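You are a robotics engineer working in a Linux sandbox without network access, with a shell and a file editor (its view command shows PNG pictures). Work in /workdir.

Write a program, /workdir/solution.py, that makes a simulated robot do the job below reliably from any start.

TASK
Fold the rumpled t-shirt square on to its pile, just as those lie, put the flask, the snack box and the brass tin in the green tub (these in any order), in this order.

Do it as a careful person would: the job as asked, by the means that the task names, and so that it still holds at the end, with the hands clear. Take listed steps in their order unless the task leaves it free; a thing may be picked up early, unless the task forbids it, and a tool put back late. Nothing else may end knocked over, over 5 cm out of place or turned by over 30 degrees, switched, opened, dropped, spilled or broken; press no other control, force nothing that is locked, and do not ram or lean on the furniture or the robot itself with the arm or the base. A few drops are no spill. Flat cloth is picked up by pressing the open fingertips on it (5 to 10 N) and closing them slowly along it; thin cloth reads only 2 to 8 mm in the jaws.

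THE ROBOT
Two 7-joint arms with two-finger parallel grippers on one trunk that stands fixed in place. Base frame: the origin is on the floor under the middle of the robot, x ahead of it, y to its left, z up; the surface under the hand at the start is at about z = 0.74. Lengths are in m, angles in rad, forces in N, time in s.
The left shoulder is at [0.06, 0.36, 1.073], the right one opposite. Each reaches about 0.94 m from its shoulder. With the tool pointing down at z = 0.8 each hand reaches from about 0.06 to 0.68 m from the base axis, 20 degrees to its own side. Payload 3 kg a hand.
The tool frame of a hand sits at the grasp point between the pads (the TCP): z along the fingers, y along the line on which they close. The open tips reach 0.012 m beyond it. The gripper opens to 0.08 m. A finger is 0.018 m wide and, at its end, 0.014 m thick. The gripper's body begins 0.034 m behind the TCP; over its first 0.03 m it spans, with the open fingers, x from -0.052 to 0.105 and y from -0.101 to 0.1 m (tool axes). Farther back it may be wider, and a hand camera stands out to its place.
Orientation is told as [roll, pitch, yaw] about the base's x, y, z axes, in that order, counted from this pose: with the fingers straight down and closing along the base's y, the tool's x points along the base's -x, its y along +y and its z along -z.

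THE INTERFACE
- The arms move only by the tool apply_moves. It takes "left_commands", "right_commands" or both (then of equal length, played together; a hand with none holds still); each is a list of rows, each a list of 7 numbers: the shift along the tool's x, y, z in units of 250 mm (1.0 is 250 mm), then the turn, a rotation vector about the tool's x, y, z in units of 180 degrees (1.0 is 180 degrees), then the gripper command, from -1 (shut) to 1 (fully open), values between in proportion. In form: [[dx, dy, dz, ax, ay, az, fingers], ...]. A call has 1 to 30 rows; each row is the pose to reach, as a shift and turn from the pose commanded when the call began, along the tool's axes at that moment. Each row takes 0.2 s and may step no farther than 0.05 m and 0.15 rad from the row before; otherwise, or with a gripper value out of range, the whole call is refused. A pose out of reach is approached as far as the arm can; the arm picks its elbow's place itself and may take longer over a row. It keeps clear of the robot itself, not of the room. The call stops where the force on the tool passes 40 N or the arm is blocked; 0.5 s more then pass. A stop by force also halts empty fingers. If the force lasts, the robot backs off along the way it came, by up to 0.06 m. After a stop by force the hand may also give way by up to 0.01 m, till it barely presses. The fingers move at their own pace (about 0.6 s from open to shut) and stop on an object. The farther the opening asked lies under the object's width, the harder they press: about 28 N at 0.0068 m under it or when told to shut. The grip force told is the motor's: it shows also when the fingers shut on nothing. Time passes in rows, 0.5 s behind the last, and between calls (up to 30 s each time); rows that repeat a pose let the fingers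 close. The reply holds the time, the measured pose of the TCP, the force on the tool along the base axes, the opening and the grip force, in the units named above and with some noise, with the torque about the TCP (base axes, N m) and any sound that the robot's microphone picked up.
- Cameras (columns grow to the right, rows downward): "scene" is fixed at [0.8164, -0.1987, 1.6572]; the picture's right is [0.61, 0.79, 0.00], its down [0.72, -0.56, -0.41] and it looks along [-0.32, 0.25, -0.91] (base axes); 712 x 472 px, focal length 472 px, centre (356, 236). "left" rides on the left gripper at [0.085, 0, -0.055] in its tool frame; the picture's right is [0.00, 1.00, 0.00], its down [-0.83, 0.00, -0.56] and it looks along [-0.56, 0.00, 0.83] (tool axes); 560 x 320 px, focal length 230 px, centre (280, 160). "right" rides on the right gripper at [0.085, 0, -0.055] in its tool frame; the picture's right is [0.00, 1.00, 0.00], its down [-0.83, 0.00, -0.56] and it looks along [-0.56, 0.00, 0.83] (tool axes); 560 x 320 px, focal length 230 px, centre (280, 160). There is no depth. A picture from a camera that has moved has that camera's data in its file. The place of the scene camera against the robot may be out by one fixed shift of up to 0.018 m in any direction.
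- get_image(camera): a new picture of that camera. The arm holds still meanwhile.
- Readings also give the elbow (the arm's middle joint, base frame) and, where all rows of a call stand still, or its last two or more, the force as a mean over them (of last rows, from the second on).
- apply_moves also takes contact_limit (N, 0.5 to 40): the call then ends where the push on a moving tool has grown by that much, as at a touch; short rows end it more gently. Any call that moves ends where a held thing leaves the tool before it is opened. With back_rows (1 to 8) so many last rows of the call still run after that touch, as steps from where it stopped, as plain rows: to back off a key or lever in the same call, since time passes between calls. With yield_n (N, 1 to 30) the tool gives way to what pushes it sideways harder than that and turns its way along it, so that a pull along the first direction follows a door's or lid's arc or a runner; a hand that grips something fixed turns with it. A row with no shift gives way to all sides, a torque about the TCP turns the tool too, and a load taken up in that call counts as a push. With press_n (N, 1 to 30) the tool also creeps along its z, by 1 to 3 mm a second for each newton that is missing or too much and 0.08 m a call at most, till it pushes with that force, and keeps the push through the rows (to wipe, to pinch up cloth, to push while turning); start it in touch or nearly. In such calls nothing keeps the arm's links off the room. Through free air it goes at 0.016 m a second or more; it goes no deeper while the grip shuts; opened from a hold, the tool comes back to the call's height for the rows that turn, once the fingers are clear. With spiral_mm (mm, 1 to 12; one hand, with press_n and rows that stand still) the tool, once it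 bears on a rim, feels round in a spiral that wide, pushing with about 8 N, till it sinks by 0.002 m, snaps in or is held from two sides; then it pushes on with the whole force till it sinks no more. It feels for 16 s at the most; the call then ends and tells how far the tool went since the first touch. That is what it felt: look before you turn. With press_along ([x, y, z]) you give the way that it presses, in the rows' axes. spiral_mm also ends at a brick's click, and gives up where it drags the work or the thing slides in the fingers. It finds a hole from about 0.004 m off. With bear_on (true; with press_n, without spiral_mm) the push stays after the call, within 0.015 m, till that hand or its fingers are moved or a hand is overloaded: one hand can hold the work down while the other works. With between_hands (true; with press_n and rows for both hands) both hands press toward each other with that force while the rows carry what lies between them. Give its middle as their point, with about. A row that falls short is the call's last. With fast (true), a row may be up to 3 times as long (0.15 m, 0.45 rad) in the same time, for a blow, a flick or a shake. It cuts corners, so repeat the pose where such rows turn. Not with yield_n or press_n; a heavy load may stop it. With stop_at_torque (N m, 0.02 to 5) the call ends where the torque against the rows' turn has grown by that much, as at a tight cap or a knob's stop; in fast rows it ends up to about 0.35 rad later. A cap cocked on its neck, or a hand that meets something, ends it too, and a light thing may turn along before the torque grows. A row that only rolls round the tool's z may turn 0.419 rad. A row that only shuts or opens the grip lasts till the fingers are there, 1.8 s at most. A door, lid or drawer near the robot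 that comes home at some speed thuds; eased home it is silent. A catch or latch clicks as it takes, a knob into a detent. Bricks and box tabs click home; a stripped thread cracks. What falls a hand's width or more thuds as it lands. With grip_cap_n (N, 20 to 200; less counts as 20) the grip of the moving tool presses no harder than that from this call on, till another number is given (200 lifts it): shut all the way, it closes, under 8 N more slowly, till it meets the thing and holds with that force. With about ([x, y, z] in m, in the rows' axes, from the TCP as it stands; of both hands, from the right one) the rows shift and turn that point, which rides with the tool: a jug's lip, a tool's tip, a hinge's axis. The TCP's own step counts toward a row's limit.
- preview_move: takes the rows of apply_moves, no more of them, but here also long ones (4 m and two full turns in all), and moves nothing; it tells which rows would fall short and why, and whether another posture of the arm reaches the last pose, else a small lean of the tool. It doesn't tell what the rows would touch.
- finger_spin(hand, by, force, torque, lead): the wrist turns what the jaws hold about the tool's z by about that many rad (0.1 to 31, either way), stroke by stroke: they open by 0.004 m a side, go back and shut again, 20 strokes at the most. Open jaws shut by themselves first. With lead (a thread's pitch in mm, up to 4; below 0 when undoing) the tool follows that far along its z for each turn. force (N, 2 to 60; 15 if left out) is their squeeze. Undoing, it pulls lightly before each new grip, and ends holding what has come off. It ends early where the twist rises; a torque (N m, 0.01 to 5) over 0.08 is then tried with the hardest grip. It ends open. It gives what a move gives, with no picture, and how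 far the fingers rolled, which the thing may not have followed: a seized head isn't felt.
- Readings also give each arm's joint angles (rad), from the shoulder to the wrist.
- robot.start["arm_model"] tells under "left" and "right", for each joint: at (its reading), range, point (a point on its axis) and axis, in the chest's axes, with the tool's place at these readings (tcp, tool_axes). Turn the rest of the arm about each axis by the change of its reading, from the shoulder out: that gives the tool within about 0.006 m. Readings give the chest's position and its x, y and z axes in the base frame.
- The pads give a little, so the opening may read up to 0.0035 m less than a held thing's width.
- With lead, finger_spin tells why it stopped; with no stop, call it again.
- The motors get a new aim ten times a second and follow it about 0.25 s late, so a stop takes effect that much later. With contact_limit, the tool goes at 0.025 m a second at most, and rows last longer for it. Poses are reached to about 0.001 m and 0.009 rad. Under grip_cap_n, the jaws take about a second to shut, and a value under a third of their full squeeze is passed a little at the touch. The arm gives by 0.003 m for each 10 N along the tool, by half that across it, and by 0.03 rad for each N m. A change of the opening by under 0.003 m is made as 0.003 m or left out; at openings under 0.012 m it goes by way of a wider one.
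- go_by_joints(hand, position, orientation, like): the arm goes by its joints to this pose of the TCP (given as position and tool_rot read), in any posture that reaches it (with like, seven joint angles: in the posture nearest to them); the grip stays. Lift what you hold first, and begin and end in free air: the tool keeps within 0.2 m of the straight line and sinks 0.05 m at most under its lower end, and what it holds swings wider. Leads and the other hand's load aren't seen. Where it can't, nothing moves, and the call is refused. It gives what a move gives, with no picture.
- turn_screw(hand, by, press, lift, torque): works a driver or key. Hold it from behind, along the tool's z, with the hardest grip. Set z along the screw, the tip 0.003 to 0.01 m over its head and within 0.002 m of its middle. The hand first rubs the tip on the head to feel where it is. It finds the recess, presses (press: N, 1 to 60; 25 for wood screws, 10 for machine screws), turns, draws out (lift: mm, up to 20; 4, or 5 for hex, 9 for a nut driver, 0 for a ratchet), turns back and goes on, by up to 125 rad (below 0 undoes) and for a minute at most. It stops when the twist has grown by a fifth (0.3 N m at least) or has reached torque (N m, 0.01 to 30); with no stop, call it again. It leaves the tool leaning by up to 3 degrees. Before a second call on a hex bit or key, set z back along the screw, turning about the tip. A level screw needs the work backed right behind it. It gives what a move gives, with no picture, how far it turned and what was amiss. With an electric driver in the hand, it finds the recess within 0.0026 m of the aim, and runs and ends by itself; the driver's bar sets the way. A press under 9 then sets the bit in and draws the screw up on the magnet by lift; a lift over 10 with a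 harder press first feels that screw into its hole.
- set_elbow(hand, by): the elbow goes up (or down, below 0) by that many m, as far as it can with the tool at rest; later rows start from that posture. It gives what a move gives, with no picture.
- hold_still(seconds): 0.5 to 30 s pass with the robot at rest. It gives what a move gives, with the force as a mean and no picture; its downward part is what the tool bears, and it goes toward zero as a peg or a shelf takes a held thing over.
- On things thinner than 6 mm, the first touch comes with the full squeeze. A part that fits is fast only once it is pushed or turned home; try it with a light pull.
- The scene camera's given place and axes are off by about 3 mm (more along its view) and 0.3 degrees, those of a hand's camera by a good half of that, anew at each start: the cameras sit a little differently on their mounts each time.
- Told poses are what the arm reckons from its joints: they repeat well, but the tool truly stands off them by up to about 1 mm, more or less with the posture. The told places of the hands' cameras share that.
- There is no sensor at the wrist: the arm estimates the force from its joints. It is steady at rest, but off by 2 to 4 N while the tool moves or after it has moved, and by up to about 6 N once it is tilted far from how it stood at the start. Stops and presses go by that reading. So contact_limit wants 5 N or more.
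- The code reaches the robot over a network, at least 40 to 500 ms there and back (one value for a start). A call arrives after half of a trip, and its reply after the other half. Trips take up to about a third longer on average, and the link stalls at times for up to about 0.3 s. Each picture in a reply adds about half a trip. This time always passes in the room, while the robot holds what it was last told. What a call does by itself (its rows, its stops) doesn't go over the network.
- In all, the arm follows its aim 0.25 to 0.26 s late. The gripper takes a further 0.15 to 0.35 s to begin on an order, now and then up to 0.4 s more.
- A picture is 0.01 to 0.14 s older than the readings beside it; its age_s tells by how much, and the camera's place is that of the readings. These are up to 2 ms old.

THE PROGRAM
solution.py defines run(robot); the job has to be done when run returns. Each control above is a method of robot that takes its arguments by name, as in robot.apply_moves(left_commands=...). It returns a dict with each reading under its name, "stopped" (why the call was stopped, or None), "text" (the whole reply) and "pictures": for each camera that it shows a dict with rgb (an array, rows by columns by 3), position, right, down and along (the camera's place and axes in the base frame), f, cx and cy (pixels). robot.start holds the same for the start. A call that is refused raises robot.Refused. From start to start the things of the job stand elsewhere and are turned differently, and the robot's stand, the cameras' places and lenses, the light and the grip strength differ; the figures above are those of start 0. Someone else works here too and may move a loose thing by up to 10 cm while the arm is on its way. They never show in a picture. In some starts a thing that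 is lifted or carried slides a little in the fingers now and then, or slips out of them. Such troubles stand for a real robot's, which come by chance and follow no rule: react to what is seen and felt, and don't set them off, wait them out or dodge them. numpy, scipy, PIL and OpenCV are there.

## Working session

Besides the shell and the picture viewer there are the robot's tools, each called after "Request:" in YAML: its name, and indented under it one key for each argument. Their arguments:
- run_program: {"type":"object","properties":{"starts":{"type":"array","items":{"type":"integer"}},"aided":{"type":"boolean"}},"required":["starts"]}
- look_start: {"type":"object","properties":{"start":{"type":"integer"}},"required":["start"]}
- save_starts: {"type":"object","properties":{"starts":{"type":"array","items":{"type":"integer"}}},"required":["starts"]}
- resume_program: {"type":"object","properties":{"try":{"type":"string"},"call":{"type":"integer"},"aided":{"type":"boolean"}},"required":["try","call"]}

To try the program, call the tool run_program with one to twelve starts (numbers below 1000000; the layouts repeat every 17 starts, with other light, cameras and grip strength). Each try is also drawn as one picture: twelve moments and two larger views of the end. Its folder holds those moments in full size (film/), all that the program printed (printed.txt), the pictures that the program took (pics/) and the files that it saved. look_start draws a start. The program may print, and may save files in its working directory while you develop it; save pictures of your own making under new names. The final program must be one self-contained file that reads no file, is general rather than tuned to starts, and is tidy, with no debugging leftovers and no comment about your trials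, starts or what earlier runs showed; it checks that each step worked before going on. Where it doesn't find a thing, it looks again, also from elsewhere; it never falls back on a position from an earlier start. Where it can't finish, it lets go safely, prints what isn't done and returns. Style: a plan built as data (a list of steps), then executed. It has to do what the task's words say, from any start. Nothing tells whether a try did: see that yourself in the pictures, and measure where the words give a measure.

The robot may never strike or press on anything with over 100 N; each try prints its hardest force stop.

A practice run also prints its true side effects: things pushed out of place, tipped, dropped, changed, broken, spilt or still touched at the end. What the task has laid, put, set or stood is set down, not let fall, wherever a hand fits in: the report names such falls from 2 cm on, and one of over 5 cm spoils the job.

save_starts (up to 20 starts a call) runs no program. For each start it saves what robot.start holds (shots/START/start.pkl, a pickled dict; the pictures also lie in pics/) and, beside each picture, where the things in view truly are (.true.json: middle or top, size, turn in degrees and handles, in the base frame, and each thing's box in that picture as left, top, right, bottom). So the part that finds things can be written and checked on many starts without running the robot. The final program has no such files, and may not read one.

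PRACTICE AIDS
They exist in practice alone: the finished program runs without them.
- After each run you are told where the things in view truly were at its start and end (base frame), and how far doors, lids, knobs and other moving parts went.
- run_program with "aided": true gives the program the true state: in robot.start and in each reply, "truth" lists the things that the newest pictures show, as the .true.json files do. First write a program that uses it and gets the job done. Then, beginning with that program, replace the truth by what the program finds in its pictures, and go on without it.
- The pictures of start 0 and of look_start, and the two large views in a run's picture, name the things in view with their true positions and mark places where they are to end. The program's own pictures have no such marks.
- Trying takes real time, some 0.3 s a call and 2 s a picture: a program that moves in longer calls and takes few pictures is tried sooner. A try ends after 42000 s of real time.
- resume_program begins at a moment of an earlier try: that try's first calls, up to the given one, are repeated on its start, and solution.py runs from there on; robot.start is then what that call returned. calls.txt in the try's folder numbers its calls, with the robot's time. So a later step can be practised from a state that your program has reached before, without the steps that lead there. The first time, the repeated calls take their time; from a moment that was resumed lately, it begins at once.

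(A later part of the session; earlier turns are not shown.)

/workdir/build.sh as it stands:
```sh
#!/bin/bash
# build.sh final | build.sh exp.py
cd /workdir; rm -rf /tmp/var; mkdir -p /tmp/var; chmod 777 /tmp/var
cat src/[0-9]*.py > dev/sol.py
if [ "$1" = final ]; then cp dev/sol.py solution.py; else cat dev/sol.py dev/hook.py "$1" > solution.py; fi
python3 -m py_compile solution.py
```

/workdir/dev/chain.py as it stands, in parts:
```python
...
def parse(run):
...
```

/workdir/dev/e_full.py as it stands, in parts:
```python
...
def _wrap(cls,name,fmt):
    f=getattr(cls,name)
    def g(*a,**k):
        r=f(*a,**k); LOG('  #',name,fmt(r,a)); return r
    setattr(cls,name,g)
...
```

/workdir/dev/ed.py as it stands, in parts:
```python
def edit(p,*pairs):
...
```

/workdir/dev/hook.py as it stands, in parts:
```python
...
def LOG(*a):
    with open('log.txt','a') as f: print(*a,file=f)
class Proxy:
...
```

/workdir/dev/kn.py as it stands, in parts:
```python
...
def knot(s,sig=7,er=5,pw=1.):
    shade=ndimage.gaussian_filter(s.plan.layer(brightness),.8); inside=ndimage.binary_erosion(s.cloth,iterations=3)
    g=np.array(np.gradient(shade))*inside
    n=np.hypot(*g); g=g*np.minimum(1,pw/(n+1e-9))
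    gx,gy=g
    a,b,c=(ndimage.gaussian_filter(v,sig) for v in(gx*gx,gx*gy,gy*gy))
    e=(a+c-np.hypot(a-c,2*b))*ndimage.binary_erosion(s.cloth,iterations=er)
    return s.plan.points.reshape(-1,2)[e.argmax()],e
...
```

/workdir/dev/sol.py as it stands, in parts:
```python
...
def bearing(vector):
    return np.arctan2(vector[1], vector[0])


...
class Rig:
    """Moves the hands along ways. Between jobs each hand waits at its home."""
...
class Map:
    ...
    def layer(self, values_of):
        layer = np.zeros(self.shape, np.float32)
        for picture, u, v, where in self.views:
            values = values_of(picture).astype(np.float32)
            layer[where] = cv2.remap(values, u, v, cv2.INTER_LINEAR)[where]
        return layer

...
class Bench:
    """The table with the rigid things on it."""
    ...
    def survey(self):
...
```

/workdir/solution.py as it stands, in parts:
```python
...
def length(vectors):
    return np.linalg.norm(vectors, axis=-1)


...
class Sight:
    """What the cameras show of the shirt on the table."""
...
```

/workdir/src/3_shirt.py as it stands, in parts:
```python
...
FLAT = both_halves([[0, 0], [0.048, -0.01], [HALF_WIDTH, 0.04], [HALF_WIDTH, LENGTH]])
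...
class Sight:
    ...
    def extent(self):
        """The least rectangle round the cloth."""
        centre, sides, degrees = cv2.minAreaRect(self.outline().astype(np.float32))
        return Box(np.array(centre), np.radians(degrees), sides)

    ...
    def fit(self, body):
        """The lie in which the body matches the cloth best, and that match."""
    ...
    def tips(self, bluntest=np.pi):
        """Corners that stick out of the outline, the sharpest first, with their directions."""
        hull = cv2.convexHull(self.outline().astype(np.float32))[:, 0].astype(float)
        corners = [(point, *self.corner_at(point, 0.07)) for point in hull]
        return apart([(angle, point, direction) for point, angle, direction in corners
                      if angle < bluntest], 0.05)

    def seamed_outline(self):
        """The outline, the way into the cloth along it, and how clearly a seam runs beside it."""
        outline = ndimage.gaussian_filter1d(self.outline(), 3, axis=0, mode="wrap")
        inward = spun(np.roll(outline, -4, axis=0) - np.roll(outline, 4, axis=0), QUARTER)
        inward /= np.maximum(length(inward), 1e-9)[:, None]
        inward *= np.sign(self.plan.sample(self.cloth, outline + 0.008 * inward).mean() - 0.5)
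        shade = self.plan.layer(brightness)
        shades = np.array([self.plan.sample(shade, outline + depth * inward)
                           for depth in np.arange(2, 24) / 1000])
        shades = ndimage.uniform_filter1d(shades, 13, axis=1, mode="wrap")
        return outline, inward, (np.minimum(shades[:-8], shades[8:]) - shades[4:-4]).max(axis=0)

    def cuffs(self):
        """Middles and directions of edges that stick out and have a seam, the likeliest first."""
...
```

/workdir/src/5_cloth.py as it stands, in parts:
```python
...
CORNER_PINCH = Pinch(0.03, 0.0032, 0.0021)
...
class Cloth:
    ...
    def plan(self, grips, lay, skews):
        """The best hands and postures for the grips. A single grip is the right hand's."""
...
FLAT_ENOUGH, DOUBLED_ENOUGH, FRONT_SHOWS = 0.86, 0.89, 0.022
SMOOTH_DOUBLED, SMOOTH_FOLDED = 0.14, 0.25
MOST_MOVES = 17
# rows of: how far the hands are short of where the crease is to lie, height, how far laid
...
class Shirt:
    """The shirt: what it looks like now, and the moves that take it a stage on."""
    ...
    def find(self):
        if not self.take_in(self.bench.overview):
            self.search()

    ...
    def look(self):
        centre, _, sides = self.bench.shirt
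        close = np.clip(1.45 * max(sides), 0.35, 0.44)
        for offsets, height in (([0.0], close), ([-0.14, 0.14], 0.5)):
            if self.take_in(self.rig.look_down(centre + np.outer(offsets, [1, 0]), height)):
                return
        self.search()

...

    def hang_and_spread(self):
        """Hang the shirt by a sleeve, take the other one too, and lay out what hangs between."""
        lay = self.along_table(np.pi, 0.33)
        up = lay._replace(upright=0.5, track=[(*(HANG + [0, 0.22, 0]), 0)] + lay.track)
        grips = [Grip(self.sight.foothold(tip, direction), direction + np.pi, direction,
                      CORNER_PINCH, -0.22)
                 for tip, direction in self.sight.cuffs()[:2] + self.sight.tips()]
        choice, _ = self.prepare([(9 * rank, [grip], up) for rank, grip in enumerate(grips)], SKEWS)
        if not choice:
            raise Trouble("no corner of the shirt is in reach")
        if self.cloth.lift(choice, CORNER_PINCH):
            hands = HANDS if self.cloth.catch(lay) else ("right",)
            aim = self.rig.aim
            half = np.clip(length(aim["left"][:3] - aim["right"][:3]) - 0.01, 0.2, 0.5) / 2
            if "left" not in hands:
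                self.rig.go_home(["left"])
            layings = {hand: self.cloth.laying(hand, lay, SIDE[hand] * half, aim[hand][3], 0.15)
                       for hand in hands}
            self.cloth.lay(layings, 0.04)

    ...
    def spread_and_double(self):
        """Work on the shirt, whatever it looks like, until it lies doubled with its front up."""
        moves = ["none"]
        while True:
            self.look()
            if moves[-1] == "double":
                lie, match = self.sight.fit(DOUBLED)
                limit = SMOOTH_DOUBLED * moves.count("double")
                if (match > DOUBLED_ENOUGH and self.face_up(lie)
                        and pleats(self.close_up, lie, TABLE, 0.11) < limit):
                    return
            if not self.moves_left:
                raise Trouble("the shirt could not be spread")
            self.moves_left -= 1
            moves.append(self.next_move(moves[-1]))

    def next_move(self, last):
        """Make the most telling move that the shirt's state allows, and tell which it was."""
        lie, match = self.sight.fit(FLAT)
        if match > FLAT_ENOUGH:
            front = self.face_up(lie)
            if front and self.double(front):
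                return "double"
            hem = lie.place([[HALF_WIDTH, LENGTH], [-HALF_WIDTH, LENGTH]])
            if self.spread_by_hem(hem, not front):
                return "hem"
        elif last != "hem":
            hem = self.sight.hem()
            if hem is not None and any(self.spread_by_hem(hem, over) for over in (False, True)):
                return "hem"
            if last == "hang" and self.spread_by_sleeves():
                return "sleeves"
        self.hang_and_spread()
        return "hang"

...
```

View /workdir/view/a.png

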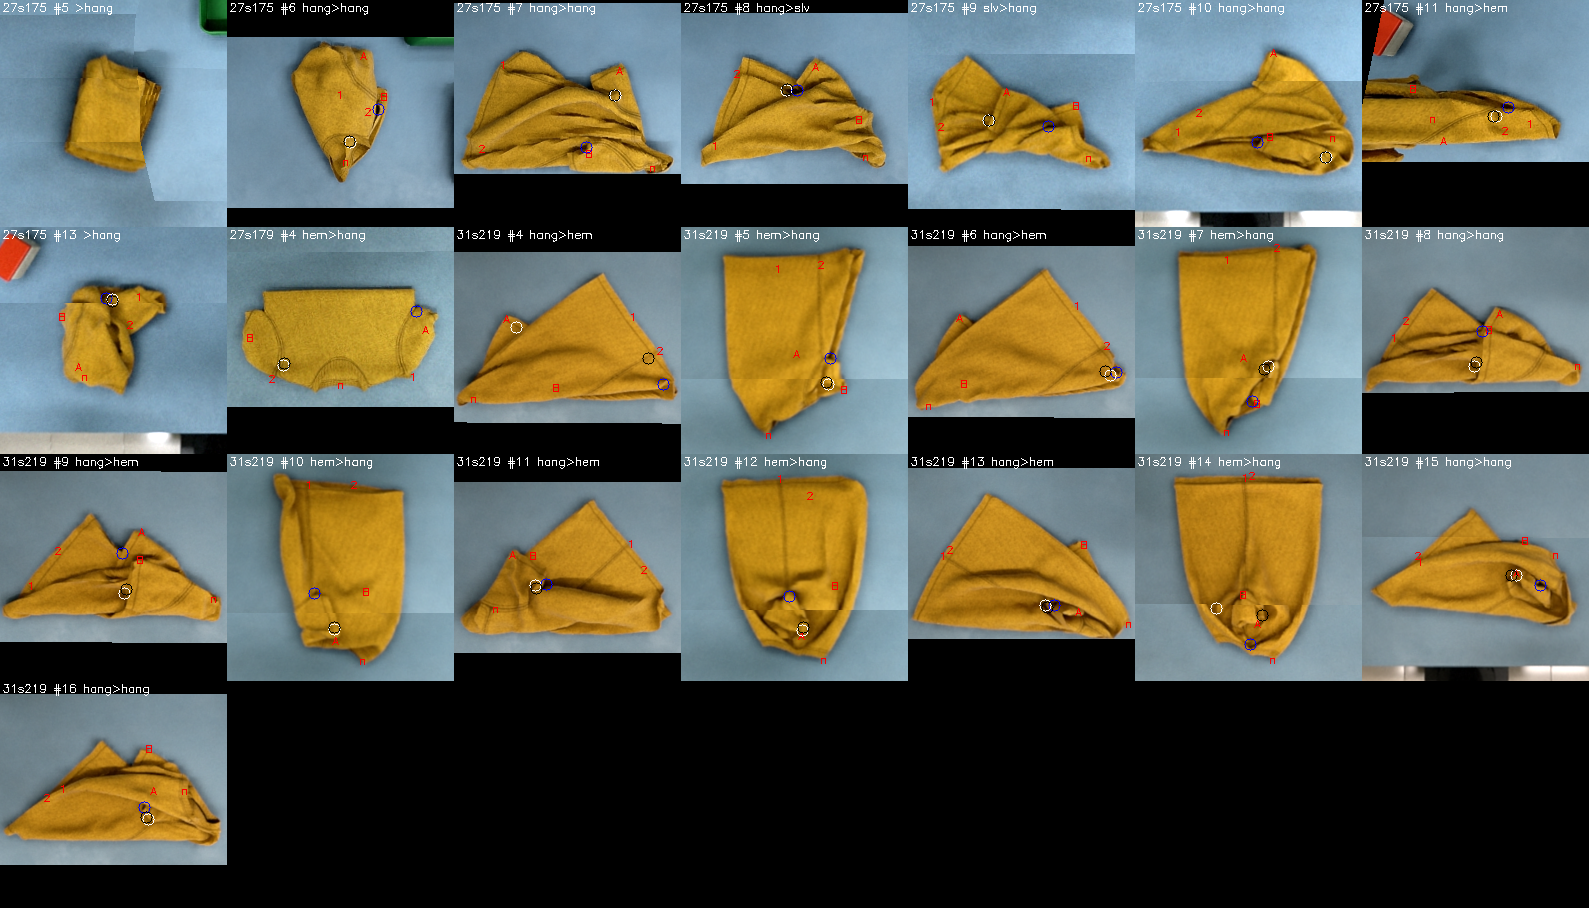

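```bash
cd /workdir && cp -r src dev/old/src_031 && grep -n "# cuffs" runs/031_start219/log.txt | tail -12 | cut -c1-150; cat dev/e_res.py dev/e_res_tail.py; cat dev/ed.py; grep -n "## look" -B3 runs/031_start219/log.txt | grep -v "^--" | cut -c1-90 | awk 'NR%4==3 || NR%4==0' | head -40
```

```text
325:  # cuffs [[0.447, 0.121], [0.449, -0.247], [0.6, 0.041]]
394:  # cuffs []
461:  # cuffs []
499:  # cuffs [[0.392, -0.254], [0.386, 0.151]]
502:  # cuffs [[0.392, -0.254], [0.386, 0.151]]
569:  # cuffs []
637:  # cuffs []
705:  # cuffs [[0.455, 0.045]]
750:  # cuffs [[0.347, -0.229]]
753:  # cuffs [[0.347, -0.229]]
790:  # cuffs [[0.379, -0.235], [0.577, 0.029]]
793:  # cuffs [[0.379, -0.235], [0.577, 0.029]]
LIMIT=95*60
def _wrap(cls,name,fmt):
    f=getattr(cls,name)
    def g(*a,**k):
        r=f(*a,**k); LOG('  #',name,fmt(r,a)); return r
    setattr(cls,name,g)
_wrap(Sight,'fit',lambda r,a:('FLAT' if a[1] is FLAT else 'DBL',r[0].neck.round(3).tolist(),round(wrap(r[0].heading),2),round(r[1],3),'area %.3f'%a[0].area))
_wrap(Sight,'hem',lambda r,a:None if r is None else r.round(3).tolist())
for _n in('spread_by_hem','spread_by_sleeves','double'): _wrap(Shirt,_n,lambda r,a:r)
_wrap(Cloth,'pinch',lambda r,a:r); _wrap(Cloth,'catch',lambda r,a:r); _wrap(Cloth,'lay',lambda r,a:r)
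_wrap(Bench,'see',lambda r,a:(a[1],r.centre.round(3).tolist(),round(r.heading,2)))
_fc=find_collar
def find_collar(*a,**k):
    r=_fc(*a,**k); LOG('  # collar %.3f'%r[0],np.round(r[1],3).tolist()); return r
_lt=hanging_sleeve
def hanging_sleeve(*a):
    r=_lt(*a); LOG('  # lowest',None if r[0] is None else r[0].round(3).tolist(),r[1]); return r
_look=Shirt.look
def _l(s):
    if _time.time()-s.rig.robot.t0>LIMIT and 'pile' not in s.bench.homes: raise Trouble('time limit')
    _look(s); tlog(s.rig.robot,'look down=%s'%(face_down(s.rig.robot) if s.rig.robot.truth else '?'))
Shirt.look=_l
_pinch=Cloth.pinch
def _p(s,choice,pinch):
    if 0:
        try:
            W={h:np.vstack(l[1:]) for h,l in choice.legs.items()}
            r=s.rig.robot.r.preview_move(**{h+'_commands':s.rig.commands(h,w[-30:]) for h,w in W.items()}); s.rig.robot.calls+=1
            LOG('  # preview',' '.join(l for l in r['text'].split('\n') if not l.startswith(('left_','right_','chest','time:')))[:400])
        except s.rig.robot.Refused as e: LOG('  # preview refused',e)
    return _pinch(s,choice,pinch)
Cloth.pinch=_p
_wrap(Sight,'cuffs',lambda r,a:[q.round(3).tolist() for q,_ in r])
_mp=make_plan
def make_plan(bench,shirt):
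    def w(st):
        def f():
            LOG('## STEP',st.title)
            try: st.action()
            except Trouble as e: LOG('## TROUBLE',e); raise
            except bench.rig.robot.Refused: raise
            except Exception:
                import traceback; LOG('## CRASH',traceback.format_exc()); raise Trouble('crash')
        return st._replace(action=f)
    return [w(s) for s in _mp(bench,shirt)]
_run=run
def run(robot): _run(Proxy(robot))
def snap(rig,tag,cam='scene'):
    rig.picture(cam); tlog(rig.robot,tag)
def truths(rig):
    for t in rig.robot.r.get_image(camera='right')['truth']:
        if 'shirt' in t['name']: LOG('## T',t)
    rig.robot.calls+=1
def sides(rig,c):
    for yaw in (0,QUARTER,np.pi):
        w=way(c+.22*unit(yaw)*(1 if yaw else -1)*(1 if yaw!=np.pi else 0)+(np.array([0,-.22]) if yaw==np.pi else 0),TABLE+.2)
def run(robot):
    robot=Proxy(robot); rig=Rig(robot); bench=Bench(rig); sh=Shirt(rig,bench)
    bench.low,bench.high=np.array([.245,-.905]),np.array([.965,.495]); rig.wall=.985
    for n,xy,h in(('pile',(.491,-.557),.02),('brass tin',(.82,.42),0),('flask',(.763,-.675),0),('snack box',(.658,.434),1.),('tub',(.789,-.432),0)): bench.note(n,Box(np.array(xy),h,KINDS[n].sides))
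    bench.shirt=Box(np.array([.6,-.025]),0,(.42,.4))
    sh.spread_and_double(); bench.fetch_pile()
    lift=sh.cloth.lift
    def l(ch,p):
        r=lift(ch,p); snap(rig,'lifted'); rig.picture('left'); rig.picture('right'); return r
    sh.cloth.lift=l
    sh.fold_onto_pile(); pile=bench.things['pile']
    rig.look_down([pile.centre],.38,['right']); truths(rig)
    for h,off in (('left',(0,.3)),('right',(0,-.3))):
        rig.look_down([pile.centre+off],.2,[h])
    rig.go_home(); snap(rig,'folded')
def snap(rig,tag,cam='scene'):
    rig.picture(cam); tlog(rig.robot,tag)
def truths(rig):
    for t in rig.robot.r.get_image(camera='right')['truth']:
        if 'shirt' in t['name']: LOG('## T',t)
    rig.robot.calls+=1
def sides(rig,c):
    for yaw in (0,QUARTER,np.pi):
        w=way(c+.22*unit(yaw)*(1 if yaw else -1)*(1 if yaw!=np.pi else 0)+(np.array([0,-.22]) if yaw==np.pi else 0),TABLE+.2)
def run(robot):
    robot=Proxy(robot); rig=Rig(robot); bench=Bench(rig); sh=Shirt(rig,bench)
    bench.low,bench.high=np.array([.245,-.905]),np.array([.965,.495]); rig.wall=.985
    for n,xy,h in(('pile',(.491,-.557),.02),('brass tin',(.82,.42),0),('flask',(.763,-.675),0),('snack box',(.658,.434),1.),('tub',(.789,-.432),0)): bench.note(n,Box(np.array(xy),h,KINDS[n].sides))
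    bench.shirt=Box(np.array([.6,-.025]),0,(.42,.4))
    sh.spread_and_double(); bench.fetch_pile()
    lift=sh.cloth.lift
    def l(ch,p):
        r=lift(ch,p); snap(rig,'lifted'); rig.picture('left'); rig.picture('right'); return r
    sh.cloth.lift=l
    sh.fold_onto_pile(); pile=bench.things['pile']
    rig.look_down([pile.centre],.38,['right']); truths(rig)
    for h,off in (('left',(0,.3)),('right',(0,-.3))):
        rig.look_down([pile.centre+off],.2,[h])
    rig.go_home(); snap(rig,'folded')
def edit(p,*pairs):
    p='/workdir/src/'+p if '/' not in p else p
    s=open(p).read()
    for a,b in pairs:
        if isinstance(a,tuple):
            i=s.index(a[0]); j=s.index(a[1],i) if a[1] else len(s); s=s[:i]+b+s[j:]
        else:
            assert a in s,a; s=s.replace(a,b)
    open(p,'w').write(s)
184-145 PIC p027 right look_down<look<_l
185:## look down=True (0.490 -0.492 0.741) (0.453 -0.437 0.741) (0.429 -0.402 0.745) (0.54
221-171 PIC p031 right look_down<look<_l
222:## look down=False (0.540 -0.033 0.742) (0.356 0.201 0.752) (0.415 0.192 0.766) (0.371
269-204 PIC p037 right look_down<look<_l
270:## look down=False (0.538 -0.034 0.742) (0.382 0.198 0.751) (0.418 0.171 0.768) (0.389
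317-237 PIC p043 right look_down<look<_l
318:## look down=True (0.585 -0.053 0.774) (0.398 0.180 0.748) (0.641 0.028 0.741) (0.445 
358-264 PIC p047 right look_down<look<_l
359:## look down=True (0.567 -0.157 0.742) (0.492 -0.216 0.745) (0.410 0.012 0.750) (0.562
390-287 PIC p050 left look_down<look<_l
391:## look down=True (0.777 0.011 0.742) (0.785 -0.084 0.742) (0.510 -0.134 0.745) (0.589
426-313 PIC p054 right look_down<look<_l
427:## look down=True (0.579 -0.142 0.742) (0.490 -0.208 0.745) (0.406 0.107 0.760) (0.553
457-335 PIC p057 left look_down<look<_l
458:## look down=True (0.793 0.026 0.742) (0.821 -0.084 0.743) (0.476 -0.040 0.763) (0.578
494-362 PIC p061 right look_down<look<_l
495:## look down=False (0.482 0.154 0.745) (0.518 0.128 0.742) (0.499 -0.055 0.767) (0.534
534-388 PIC p065 right look_down<look<_l
535:## look down=False (0.455 0.160 0.744) (0.534 0.101 0.742) (0.513 -0.080 0.774) (0.574
565-410 PIC p068 left look_down<look<_l
566:## look down=True (0.817 0.053 0.745) (0.817 -0.046 0.742) (0.581 -0.073 0.741) (0.474
602-437 PIC p072 right look_down<look<_l
603:## look down=True (0.572 -0.164 0.743) (0.515 -0.193 0.742) (0.546 0.051 0.741) (0.549
633-459 PIC p075 left look_down<look<_l
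634:## look down=True (0.823 0.009 0.742) (0.785 -0.056 0.742) (0.588 -0.112 0.741) (0.479
670-486 PIC p079 right look_down<look<_l
671:## look down=True (0.546 0.138 0.745) (0.560 0.123 0.742) (0.571 -0.171 0.741) (0.422 
701-508 PIC p082 right look_down<look<_l
702:## look down=False (0.813 -0.008 0.745) (0.817 -0.024 0.742) (0.557 -0.003 0.741) (0.4
745-541 PIC p088 right look_down<look<_l
746:## look down=True (0.482 0.091 0.742) (0.494 0.096 0.742) (0.527 -0.141 0.741) (0.458 
785-567 PIC p092 right look_down<look<_l
786:## look down=True (0.499 0.093 0.742) (0.480 0.128 0.742) (0.587 -0.097 0.743) (0.495 
826-594 PIC p096 right look_down<look<_l
827:## look down=True (0.498 0.056 0.742) (0.463 0.103 0.742) (0.575 -0.110 0.743) (0.458 
```

```bash
cd /workdir && python3 - <<'E'
import sys; sys.path.insert(0,'dev')
from ed import edit
edit('3_shirt.py',('''    def seamed_outline(self):
''','''    def knot(self):
        """Where creases and seams of all directions meet, as at a sleeve that lies on the body."""
        slopes = np.array(np.gradient(ndimage.gaussian_filter(self.plan.layer(brightness), 0.8)))
        slopes /= np.maximum(np.hypot(*slopes), 0.04)
        slopes *= ndimage.binary_erosion(self.cloth, iterations=3)
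        (xx, xy), (_, yy) = ndimage.gaussian_filter(slopes[:, None] * slopes, (0, 0, 12, 12))
        point = self.points[np.argmax((xx + yy - np.hypot(xx - yy, 2 * xy))[self.cloth])]
        return point, bearing(point - self.points.mean(axis=0))

    def seamed_outline(self):
'''))
edit('5_cloth.py',('''    def hang_and_spread(self):
        """Hang''','''    def likely_sleeves(self, moves):
        """Where to hang the shirt from. Where the moves so far led nowhere, a new place is first."""
        sight = self.sight
        places = sight.cuffs()[:2] + sight.tips()
        if moves[-1] == "hem":
            places.insert(0, sight.knot())
        elif set(moves[-3:]) <= {"hang", "sleeves"} and len(moves) % 2 == 0:
            middle = sight.points[:, 0].mean()
            fresh = [sight.knot()] + [tip for tip in sight.tips(2.5) if tip[0][0] > middle + 0.04]
            places.insert(0, fresh[self.bench.chance.integers(len(fresh))])
        return places

    def hang_and_spread(self, places):
        """Hang'''),
('''                      CORNER_PINCH, -0.22)
                 for tip, direction in self.sight.cuffs()[:2] + self.sight.tips()]
''','''                      CORNER_PINCH, -0.22) for tip, direction in places]
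'''),
('moves.append(self.next_move(moves[-1]))','moves.append(self.next_move(moves))'),
('def next_move(self, last):','def next_move(self, moves):'),
('elif last != "hem":','elif moves[-1] != "hem":'),
('if last == "hang" and','if moves[-1] == "hang" and'),
('        self.hang_and_spread()\n','        self.hang_and_spread(self.likely_sleeves(moves))\n'))
E
cat > dev/e_knot.py <<'E'
_wrap(Shirt,'likely_sleeves',lambda r,a:[q.round(3).tolist() for q,_ in r])
def run(robot):
    robot=Proxy(robot); rig=Rig(robot); bench=Bench(rig); sh=Shirt(rig,bench)
    LOG('## STEP survey'); bench.survey(); sh.find(); LOG('## STEP spread_and_double')
    moves=['none','hang','hang','hang']
    for k in range(7):
        sh.look()
        lie,match=sh.sight.fit(FLAT)
        if match>FLAT_ENOUGH: print('FLAT after',moves[4:]); return
        if k==0 and sh.sight.extent().centre[0]>.55: moves=['none','hang','hang','hem']
        moves.append(sh.next_move(moves))
    sh.look(); print('not flat',moves[4:])
E
cat dev/e_full.py dev/e_knot.py > /tmp/e.py; ./build.sh /tmp/e.py; awk 'length>100' src/*.py
cd dev && python3 - <<'E'
from cv import *
for S in parse('031_start219')[3:16]:
    s=sight(S); print(S['move'],s.knot()[0].round(3),S['true'][2:4,:2].round(3).tolist(), s.extent().centre.round(2))
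E
```

```text
        """Where to hang the shirt from. Where the moves so far led nowhere, a new place is first."""
hang [ 0.41  -0.185] [[0.641, 0.028], [0.445, -0.217]] [ 0.43 -0.06]
hem [ 0.476 -0.193] [[0.41, 0.012], [0.562, 0.119]] [ 0.52 -0.01]
hang [ 0.528 -0.097] [[0.51, -0.134], [0.589, -0.031]] [ 0.62 -0.03]
hem [ 0.436 -0.205] [[0.406, 0.107], [0.553, 0.117]] [ 0.51 -0.01]
hang [ 0.554 -0.059] [[0.476, -0.04], [0.578, -0.013]] [ 0.62 -0.03]
hang [ 0.428 -0.029] [[0.499, -0.055], [0.534, -0.08]] [ 0.48 -0.02]
hem [ 0.45  -0.051] [[0.513, -0.08], [0.574, -0.085]] [ 0.5  -0.02]
hang [ 0.504 -0.003] [[0.581, -0.073], [0.474, -0.007]] [ 0.63 -0.02]
hem [0.476 0.041] [[0.546, 0.051], [0.549, 0.094]] [ 0.44 -0.02]
hang [ 0.498 -0.043] [[0.588, -0.112], [0.479, -0.039]] [ 0.63 -0.03]
hem [ 0.434 -0.093] [[0.571, -0.171], [0.422, -0.16]] [ 0.53 -0.05]
hang [ 0.512 -0.049] [[0.557, -0.003], [0.493, -0.038]] [ 0.62 -0.02]
hang [ 0.454 -0.111] [[0.527, -0.141], [0.458, -0.122]] [ 0.48 -0.04]
```

```bash
cd /workdir && python3 - <<'E'
import sys; sys.path.insert(0,'dev')
from ed import edit
edit('5_cloth.py',('"""Where to hang the shirt from. Where the moves so far led nowhere, a new place is first."""','"""Places to hang the shirt from. If the last moves led nowhere, a new one comes first."""'))
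E
./build.sh /tmp/e.py; awk 'length>100' src/*.py; sed -n '280,288p;405,411p' runs/031_start219/calls.txt; sed -n '378,391p' runs/031_start219/log.txt | cut -c1-140
```

```text
280 631.5 s apply_moves
281 631.6 s get_image
282 634.6 s apply_moves
283 635.6 s go_by_joints
284 638.5 s apply_moves
285 638.6 s get_image
286 640.8 s apply_moves
287 640.9 s get_image
288 645.7 s apply_moves
405 922.1 s apply_moves
406 923.4 s go_by_joints
407 926.3 s apply_moves
408 926.4 s get_image
409 928.7 s apply_moves
410 928.8 s get_image
411 934.9 s apply_moves
  # spread_by_hem True
  choice 0.4 {'left': [-3.14, 0.43, 0.0]}
278 t=625.0/3241 go_home<begin 5 |l 0.500 0.340 1.030 F1 -0 -0.5 w19.9 g0 |r 0.500 -0.340 1.030 F-0 0 0.4 w19.8 g0
279 t=628.8/3243 take_posture<enter 12 |l 0.500 0.340 1.030 F1 1 0.4 w19.9 g0
280 t=631.5/3245 enter<begin 10 |l 0.481 -0.020 1.090 F1 1 -1.5 w80.0 g0
281 PIC p048 left look_down<look<_l
  choice 0.0 {'left': [-3.14, 0.43, 0.0]}
282 t=634.6/3247 go_home<begin 10 |l 0.500 0.341 1.030 F0 -1 -0.5 w80.0 g0
283 t=635.6/3247 go_by_joints<take_posture J |l 0.500 0.341 1.030 F-0 0 -0.8 w80.0 g0
284 t=638.5/3249 enter<begin 11 |l 0.341 -0.020 1.154 F0 0 -0.2 w80.0 g0
285 PIC p049 left look_down<look<_l
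286 t=640.8/3250 look_down<look 7 |l 0.621 -0.020 1.154 F1 2 0.7 w80.0 g0
287 PIC p050 left look_down<look<_l
## look down=True (0.777 0.011 0.742) (0.785 -0.084 0.742) (0.510 -0.134 0.745) (0.589 -0.031 0.741) (0.412 0.031 0.750) 0.783
```

Request:
resume_program:
  try: "031_start219"
  call: 287
  aided: true

```text
start 219: the program ran to its end; ended at 1009 s after 183 calls; force stops 0; side effects: none; picture: runs/032_start219/film.png
truly, at the start (base frame, m): yellow t-shirt middle [0.472, -0.487, 0.766], its own corners (two of the hem, then the upper outer ends) [[0.49, -0.492, 0.741], [0.453, -0.437, 0.741], [0.429, -0.402, 0.745], [0.542, -0.557, 0.741]], the middle of its top edge [0.466, -0.372, 0.741], 24% lying open; flask middle [0.409, 0.043, 0.807], turned 23.0 degrees; school basket top [0.643, -0.147, 0.745], turned -67.0 degrees; snack box middle [0.319, -0.224, 0.758], turned -173.0 degrees; brass tin middle [0.758, 0.016, 0.762], turned 85.0 degrees; green tub middle [0.643, -0.147, 0.765], turned -67.0 degrees
truly, at the end (base frame, m): yellow t-shirt middle [0.602, -0.036, 0.745], its own corners (two of the hem, then the upper outer ends) [[0.808, -0.181, 0.745], [0.812, 0.13, 0.742], [0.507, 0.154, 0.741], [0.525, -0.19, 0.741]], the middle of its top edge [0.406, -0.05, 0.742], 91% lying open; school basket top [0.792, -0.447, 0.745], turned -90.0 degrees; brass tin middle [0.314, -0.595, 0.762], turned 169.0 degrees; green tub middle [0.792, -0.447, 0.765], turned -90.0 degrees
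FLAT after ['hang', 'sleeves', 'hang', 'hem']
```

```bash
cd /workdir/dev && cat ../src/[0-9]*.py > sol.py && python3 lv.py 5 0.0018 032_start219
```

```text
(no output)
```

View /workdir/view/a.png

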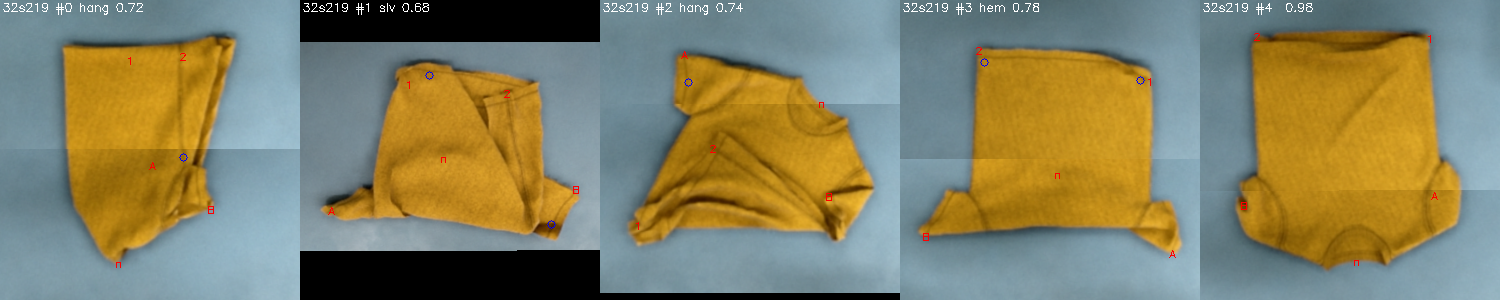

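Request:
resume_program:
  try: "031_start219"
  call: 459
  aided: true

```text
start 219: the program ran to its end; ended at 1700 s after 333 calls; force stops 0; side effects: none; picture: runs/033_start219/film.png
truly, at the start (base frame, m): yellow t-shirt middle [0.472, -0.487, 0.766], its own corners (two of the hem, then the upper outer ends) [[0.49, -0.492, 0.741], [0.453, -0.437, 0.741], [0.429, -0.402, 0.745], [0.542, -0.557, 0.741]], the middle of its top edge [0.466, -0.372, 0.741], 24% lying open; flask middle [0.409, 0.043, 0.807], turned 23.0 degrees; school basket top [0.643, -0.147, 0.745], turned -67.0 degrees; snack box middle [0.319, -0.224, 0.758], turned -173.0 degrees; brass tin middle [0.758, 0.016, 0.762], turned 85.0 degrees; green tub middle [0.643, -0.147, 0.765], turned -67.0 degrees
truly, at the end (base frame, m): yellow t-shirt middle [0.723, -0.169, 0.763], its own corners (two of the hem, then the upper outer ends) [[0.736, -0.145, 0.742], [0.819, -0.113, 0.76], [0.804, -0.213, 0.79], [0.697, -0.165, 0.741]], the middle of its top edge [0.679, -0.18, 0.763], 28% lying open; flask middle [0.75, -0.686, 0.807], turned 23.0 degrees; school basket top [0.792, -0.447, 0.745], turned -90.0 degrees; brass tin middle [0.314, -0.595, 0.762], turned 169.0 degrees; green tub middle [0.792, -0.447, 0.765], turned -90.0 degrees
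not flat ['hang', 'hang', 'hang', 'hang', 'hem', 'hang', 'hang']
```

Request:
resume_program:
  try: "031_start219"
  call: 541
  aided: true

```text
start 219: the program ran to its end; ended at 1604 s after 178 calls; force stops 0; side effects: none; picture: runs/034_start219/film.png
truly, at the start (base frame, m): yellow t-shirt middle [0.472, -0.487, 0.766], its own corners (two of the hem, then the upper outer ends) [[0.49, -0.492, 0.741], [0.453, -0.437, 0.741], [0.429, -0.402, 0.745], [0.542, -0.557, 0.741]], the middle of its top edge [0.466, -0.372, 0.741], 24% lying open; flask middle [0.409, 0.043, 0.807], turned 23.0 degrees; school basket top [0.643, -0.147, 0.745], turned -67.0 degrees; snack box middle [0.319, -0.224, 0.758], turned -173.0 degrees; brass tin middle [0.758, 0.016, 0.762], turned 85.0 degrees; green tub middle [0.643, -0.147, 0.765], turned -67.0 degrees
truly, at the end (base frame, m): yellow t-shirt middle [0.621, -0.014, 0.746], its own corners (two of the hem, then the upper outer ends) [[0.595, 0.215, 0.742], [0.813, 0.161, 0.744], [0.802, -0.188, 0.741], [0.37, -0.021, 0.741]], the middle of its top edge [0.55, -0.196, 0.747], 89% lying open; school basket top [0.792, -0.447, 0.745], turned -90.0 degrees; brass tin middle [0.314, -0.595, 0.762], turned 169.0 degrees
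FLAT after ['hang', 'hem', 'hang', 'hem']
```

```bash
cd /workdir/dev && ls ../runs | tail -4 && python3 lv.py 5 0.0018 033_start219 034_start219
```

```text
031_start227
032_start219
033_start219
034_start219
```

View /workdir/view/a.png

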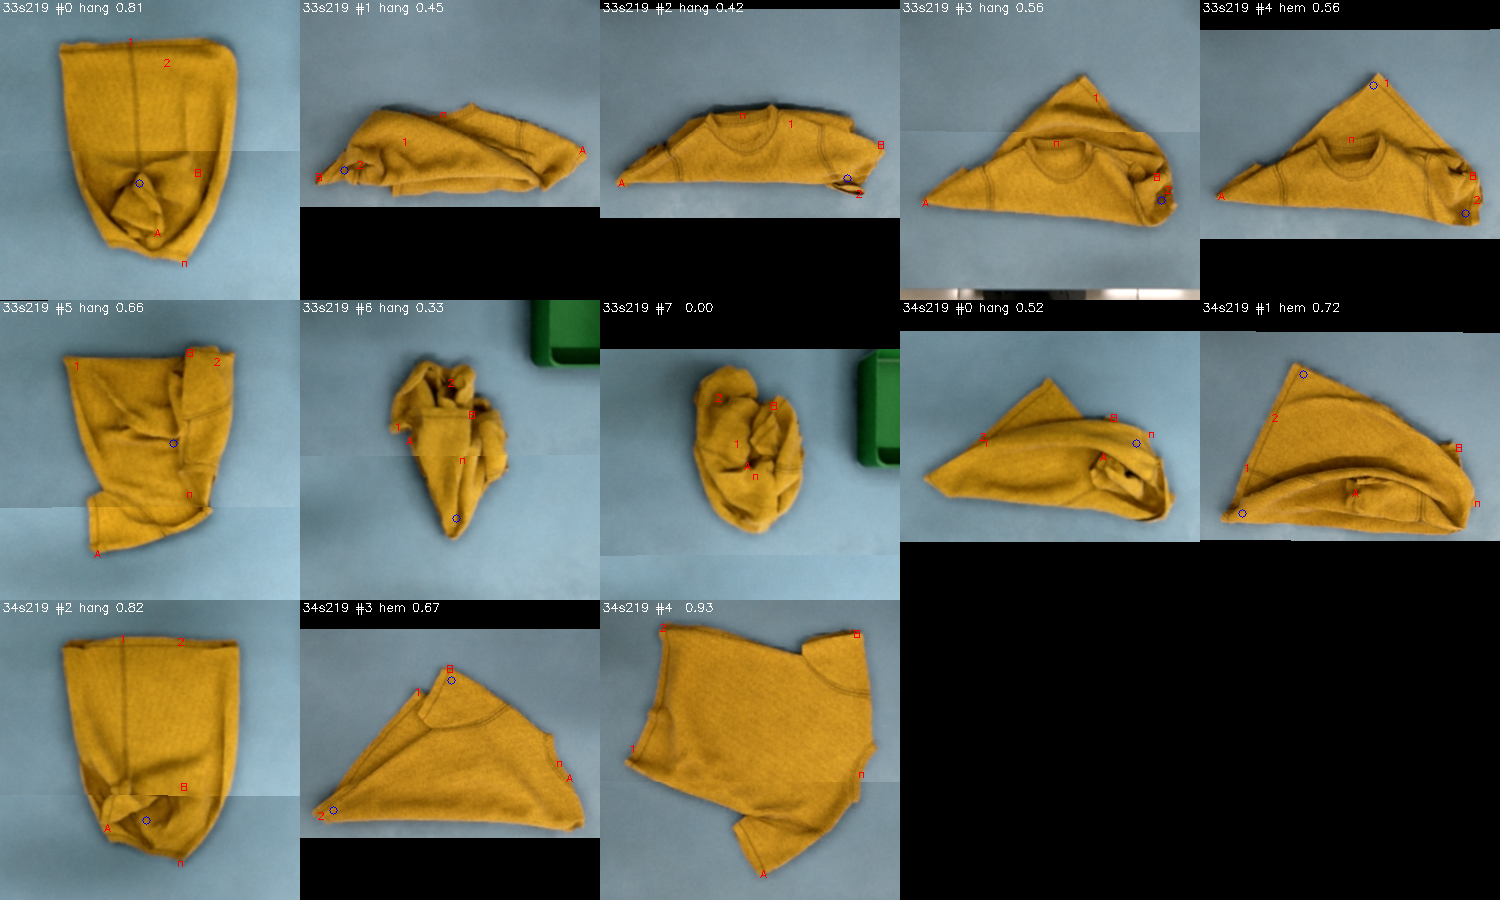

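```bash
cd /workdir && python3 - <<'E'
import sys; sys.path.insert(0,'dev')
from ed import edit
edit('5_cloth.py',(('    def likely_sleeves(self, moves):','    def hang_and_spread(self, places):'),'''    def likely_sleeves(self, moves):
        """Places to hang the shirt from. After many moves, another one comes first at times."""
        sight, chance = self.sight, self.bench.chance
        places = sight.cuffs()[:2] + [sight.knot()] * (moves[-1] == "hem") + sight.tips()
        if len(moves) > 3 and chance.random() < 0.4:
            others = [tip for tip in sight.tips(2.5) if length(tip[0] - places[0][0]) > 0.1]
            others.append(sight.knot())
            places.insert(0, others[chance.integers(len(others))])
        return places

'''),('MOST_MOVES = 17','MOST_MOVES = 20'))
E
./build.sh final; awk 'length>100' solution.py; python3 -m pyflakes solution.py 2>&1 | head
cd dev && python3 - <<'E'
from cv import *
import time
for run in ('033_start219','034_start219'):
  for S in parse(run):
    P=[pic(run,n) for n in S['pics']]
    s=Sight(P,np.array([.26,-.9]),np.array([.95,.45]),[])
    sh=Shirt.__new__(Shirt); sh.sight=s
    class B: chance=np.random.default_rng(1)
    sh.bench=B
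    t=time.time()
    r=[sh.likely_sleeves(m)[0][0].round(2).tolist() for m in (['none'],['none','hang','hang','hem'],['hang']*5,['hang']*5,['hang']*5)]
    print(run,S['move'],r,S['true'][2:4,:2].round(2).tolist(),'%.1f'%(time.time()-t))
E
```

```text
python3.13: No module named pyflakes
033_start219 hang [[0.82, 0.13], [0.57, -0.01], [0.82, 0.13], [0.57, -0.01], [0.57, -0.01]] [[0.59, -0.11], [0.48, -0.04]] 0.4
033_start219 hang [[0.44, 0.16], [0.44, 0.16], [0.44, 0.16], [0.43, 0.08], [0.43, 0.08]] [[0.42, 0.19], [0.46, -0.29]] 0.2
033_start219 hang [[0.38, -0.21], [0.38, -0.21], [0.38, -0.21], [0.43, 0.09], [0.43, 0.09]] [[0.46, -0.28], [0.4, 0.19]] 0.2
033_start219 hang [[0.42, -0.26], [0.42, -0.26], [0.42, -0.26], [0.44, -0.2], [0.44, -0.2]] [[0.45, -0.23], [0.41, 0.18]] 0.3
033_start219 hem [[0.45, 0.15], [0.45, 0.15], [0.45, 0.15], [0.5, -0.1], [0.5, -0.1]] [[0.44, -0.26], [0.41, 0.19]] 0.2
033_start219 hang [[0.5, 0.09], [0.5, 0.09], [0.5, 0.09], [0.65, -0.06], [0.65, -0.06]] [[0.81, -0.09], [0.45, 0.07]] 0.3
033_start219 hang [[0.41, -0.25], [0.41, -0.25], [0.41, -0.25], [0.63, -0.24], [0.63, -0.24]] [[0.61, -0.26], [0.56, -0.14]] 0.2
033_start219  [[0.87, -0.16], [0.72, -0.18], [0.87, -0.16], [0.72, -0.18], [0.72, -0.18]] [[0.8, -0.21], [0.7, -0.16]] 0.2
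034_start219 hang [[0.35, -0.23], [0.35, -0.23], [0.35, -0.23], [0.45, -0.11], [0.45, -0.11]] [[0.53, -0.14], [0.46, -0.12]] 0.2
034_start219 hem [[0.5, -0.21], [0.5, -0.21], [0.5, -0.21], [0.42, -0.02], [0.42, -0.02]] [[0.5, -0.22], [0.42, -0.03]] 0.3
034_start219 hang [[0.8, 0.14], [0.49, -0.0], [0.8, 0.14], [0.49, -0.0], [0.49, -0.0]] [[0.55, -0.08], [0.48, 0.06]] 0.4
034_start219 hem [[0.4, 0.22], [0.57, 0.03], [0.4, 0.22], [0.57, 0.03], [0.57, 0.03]] [[0.66, -0.02], [0.47, -0.24]] 0.3
034_start219  [[0.42, 0.02], [0.42, 0.02], [0.42, 0.02], [0.59, -0.22], [0.6, 0.17]] [[0.8, -0.19], [0.37, -0.02]] 0.4
```

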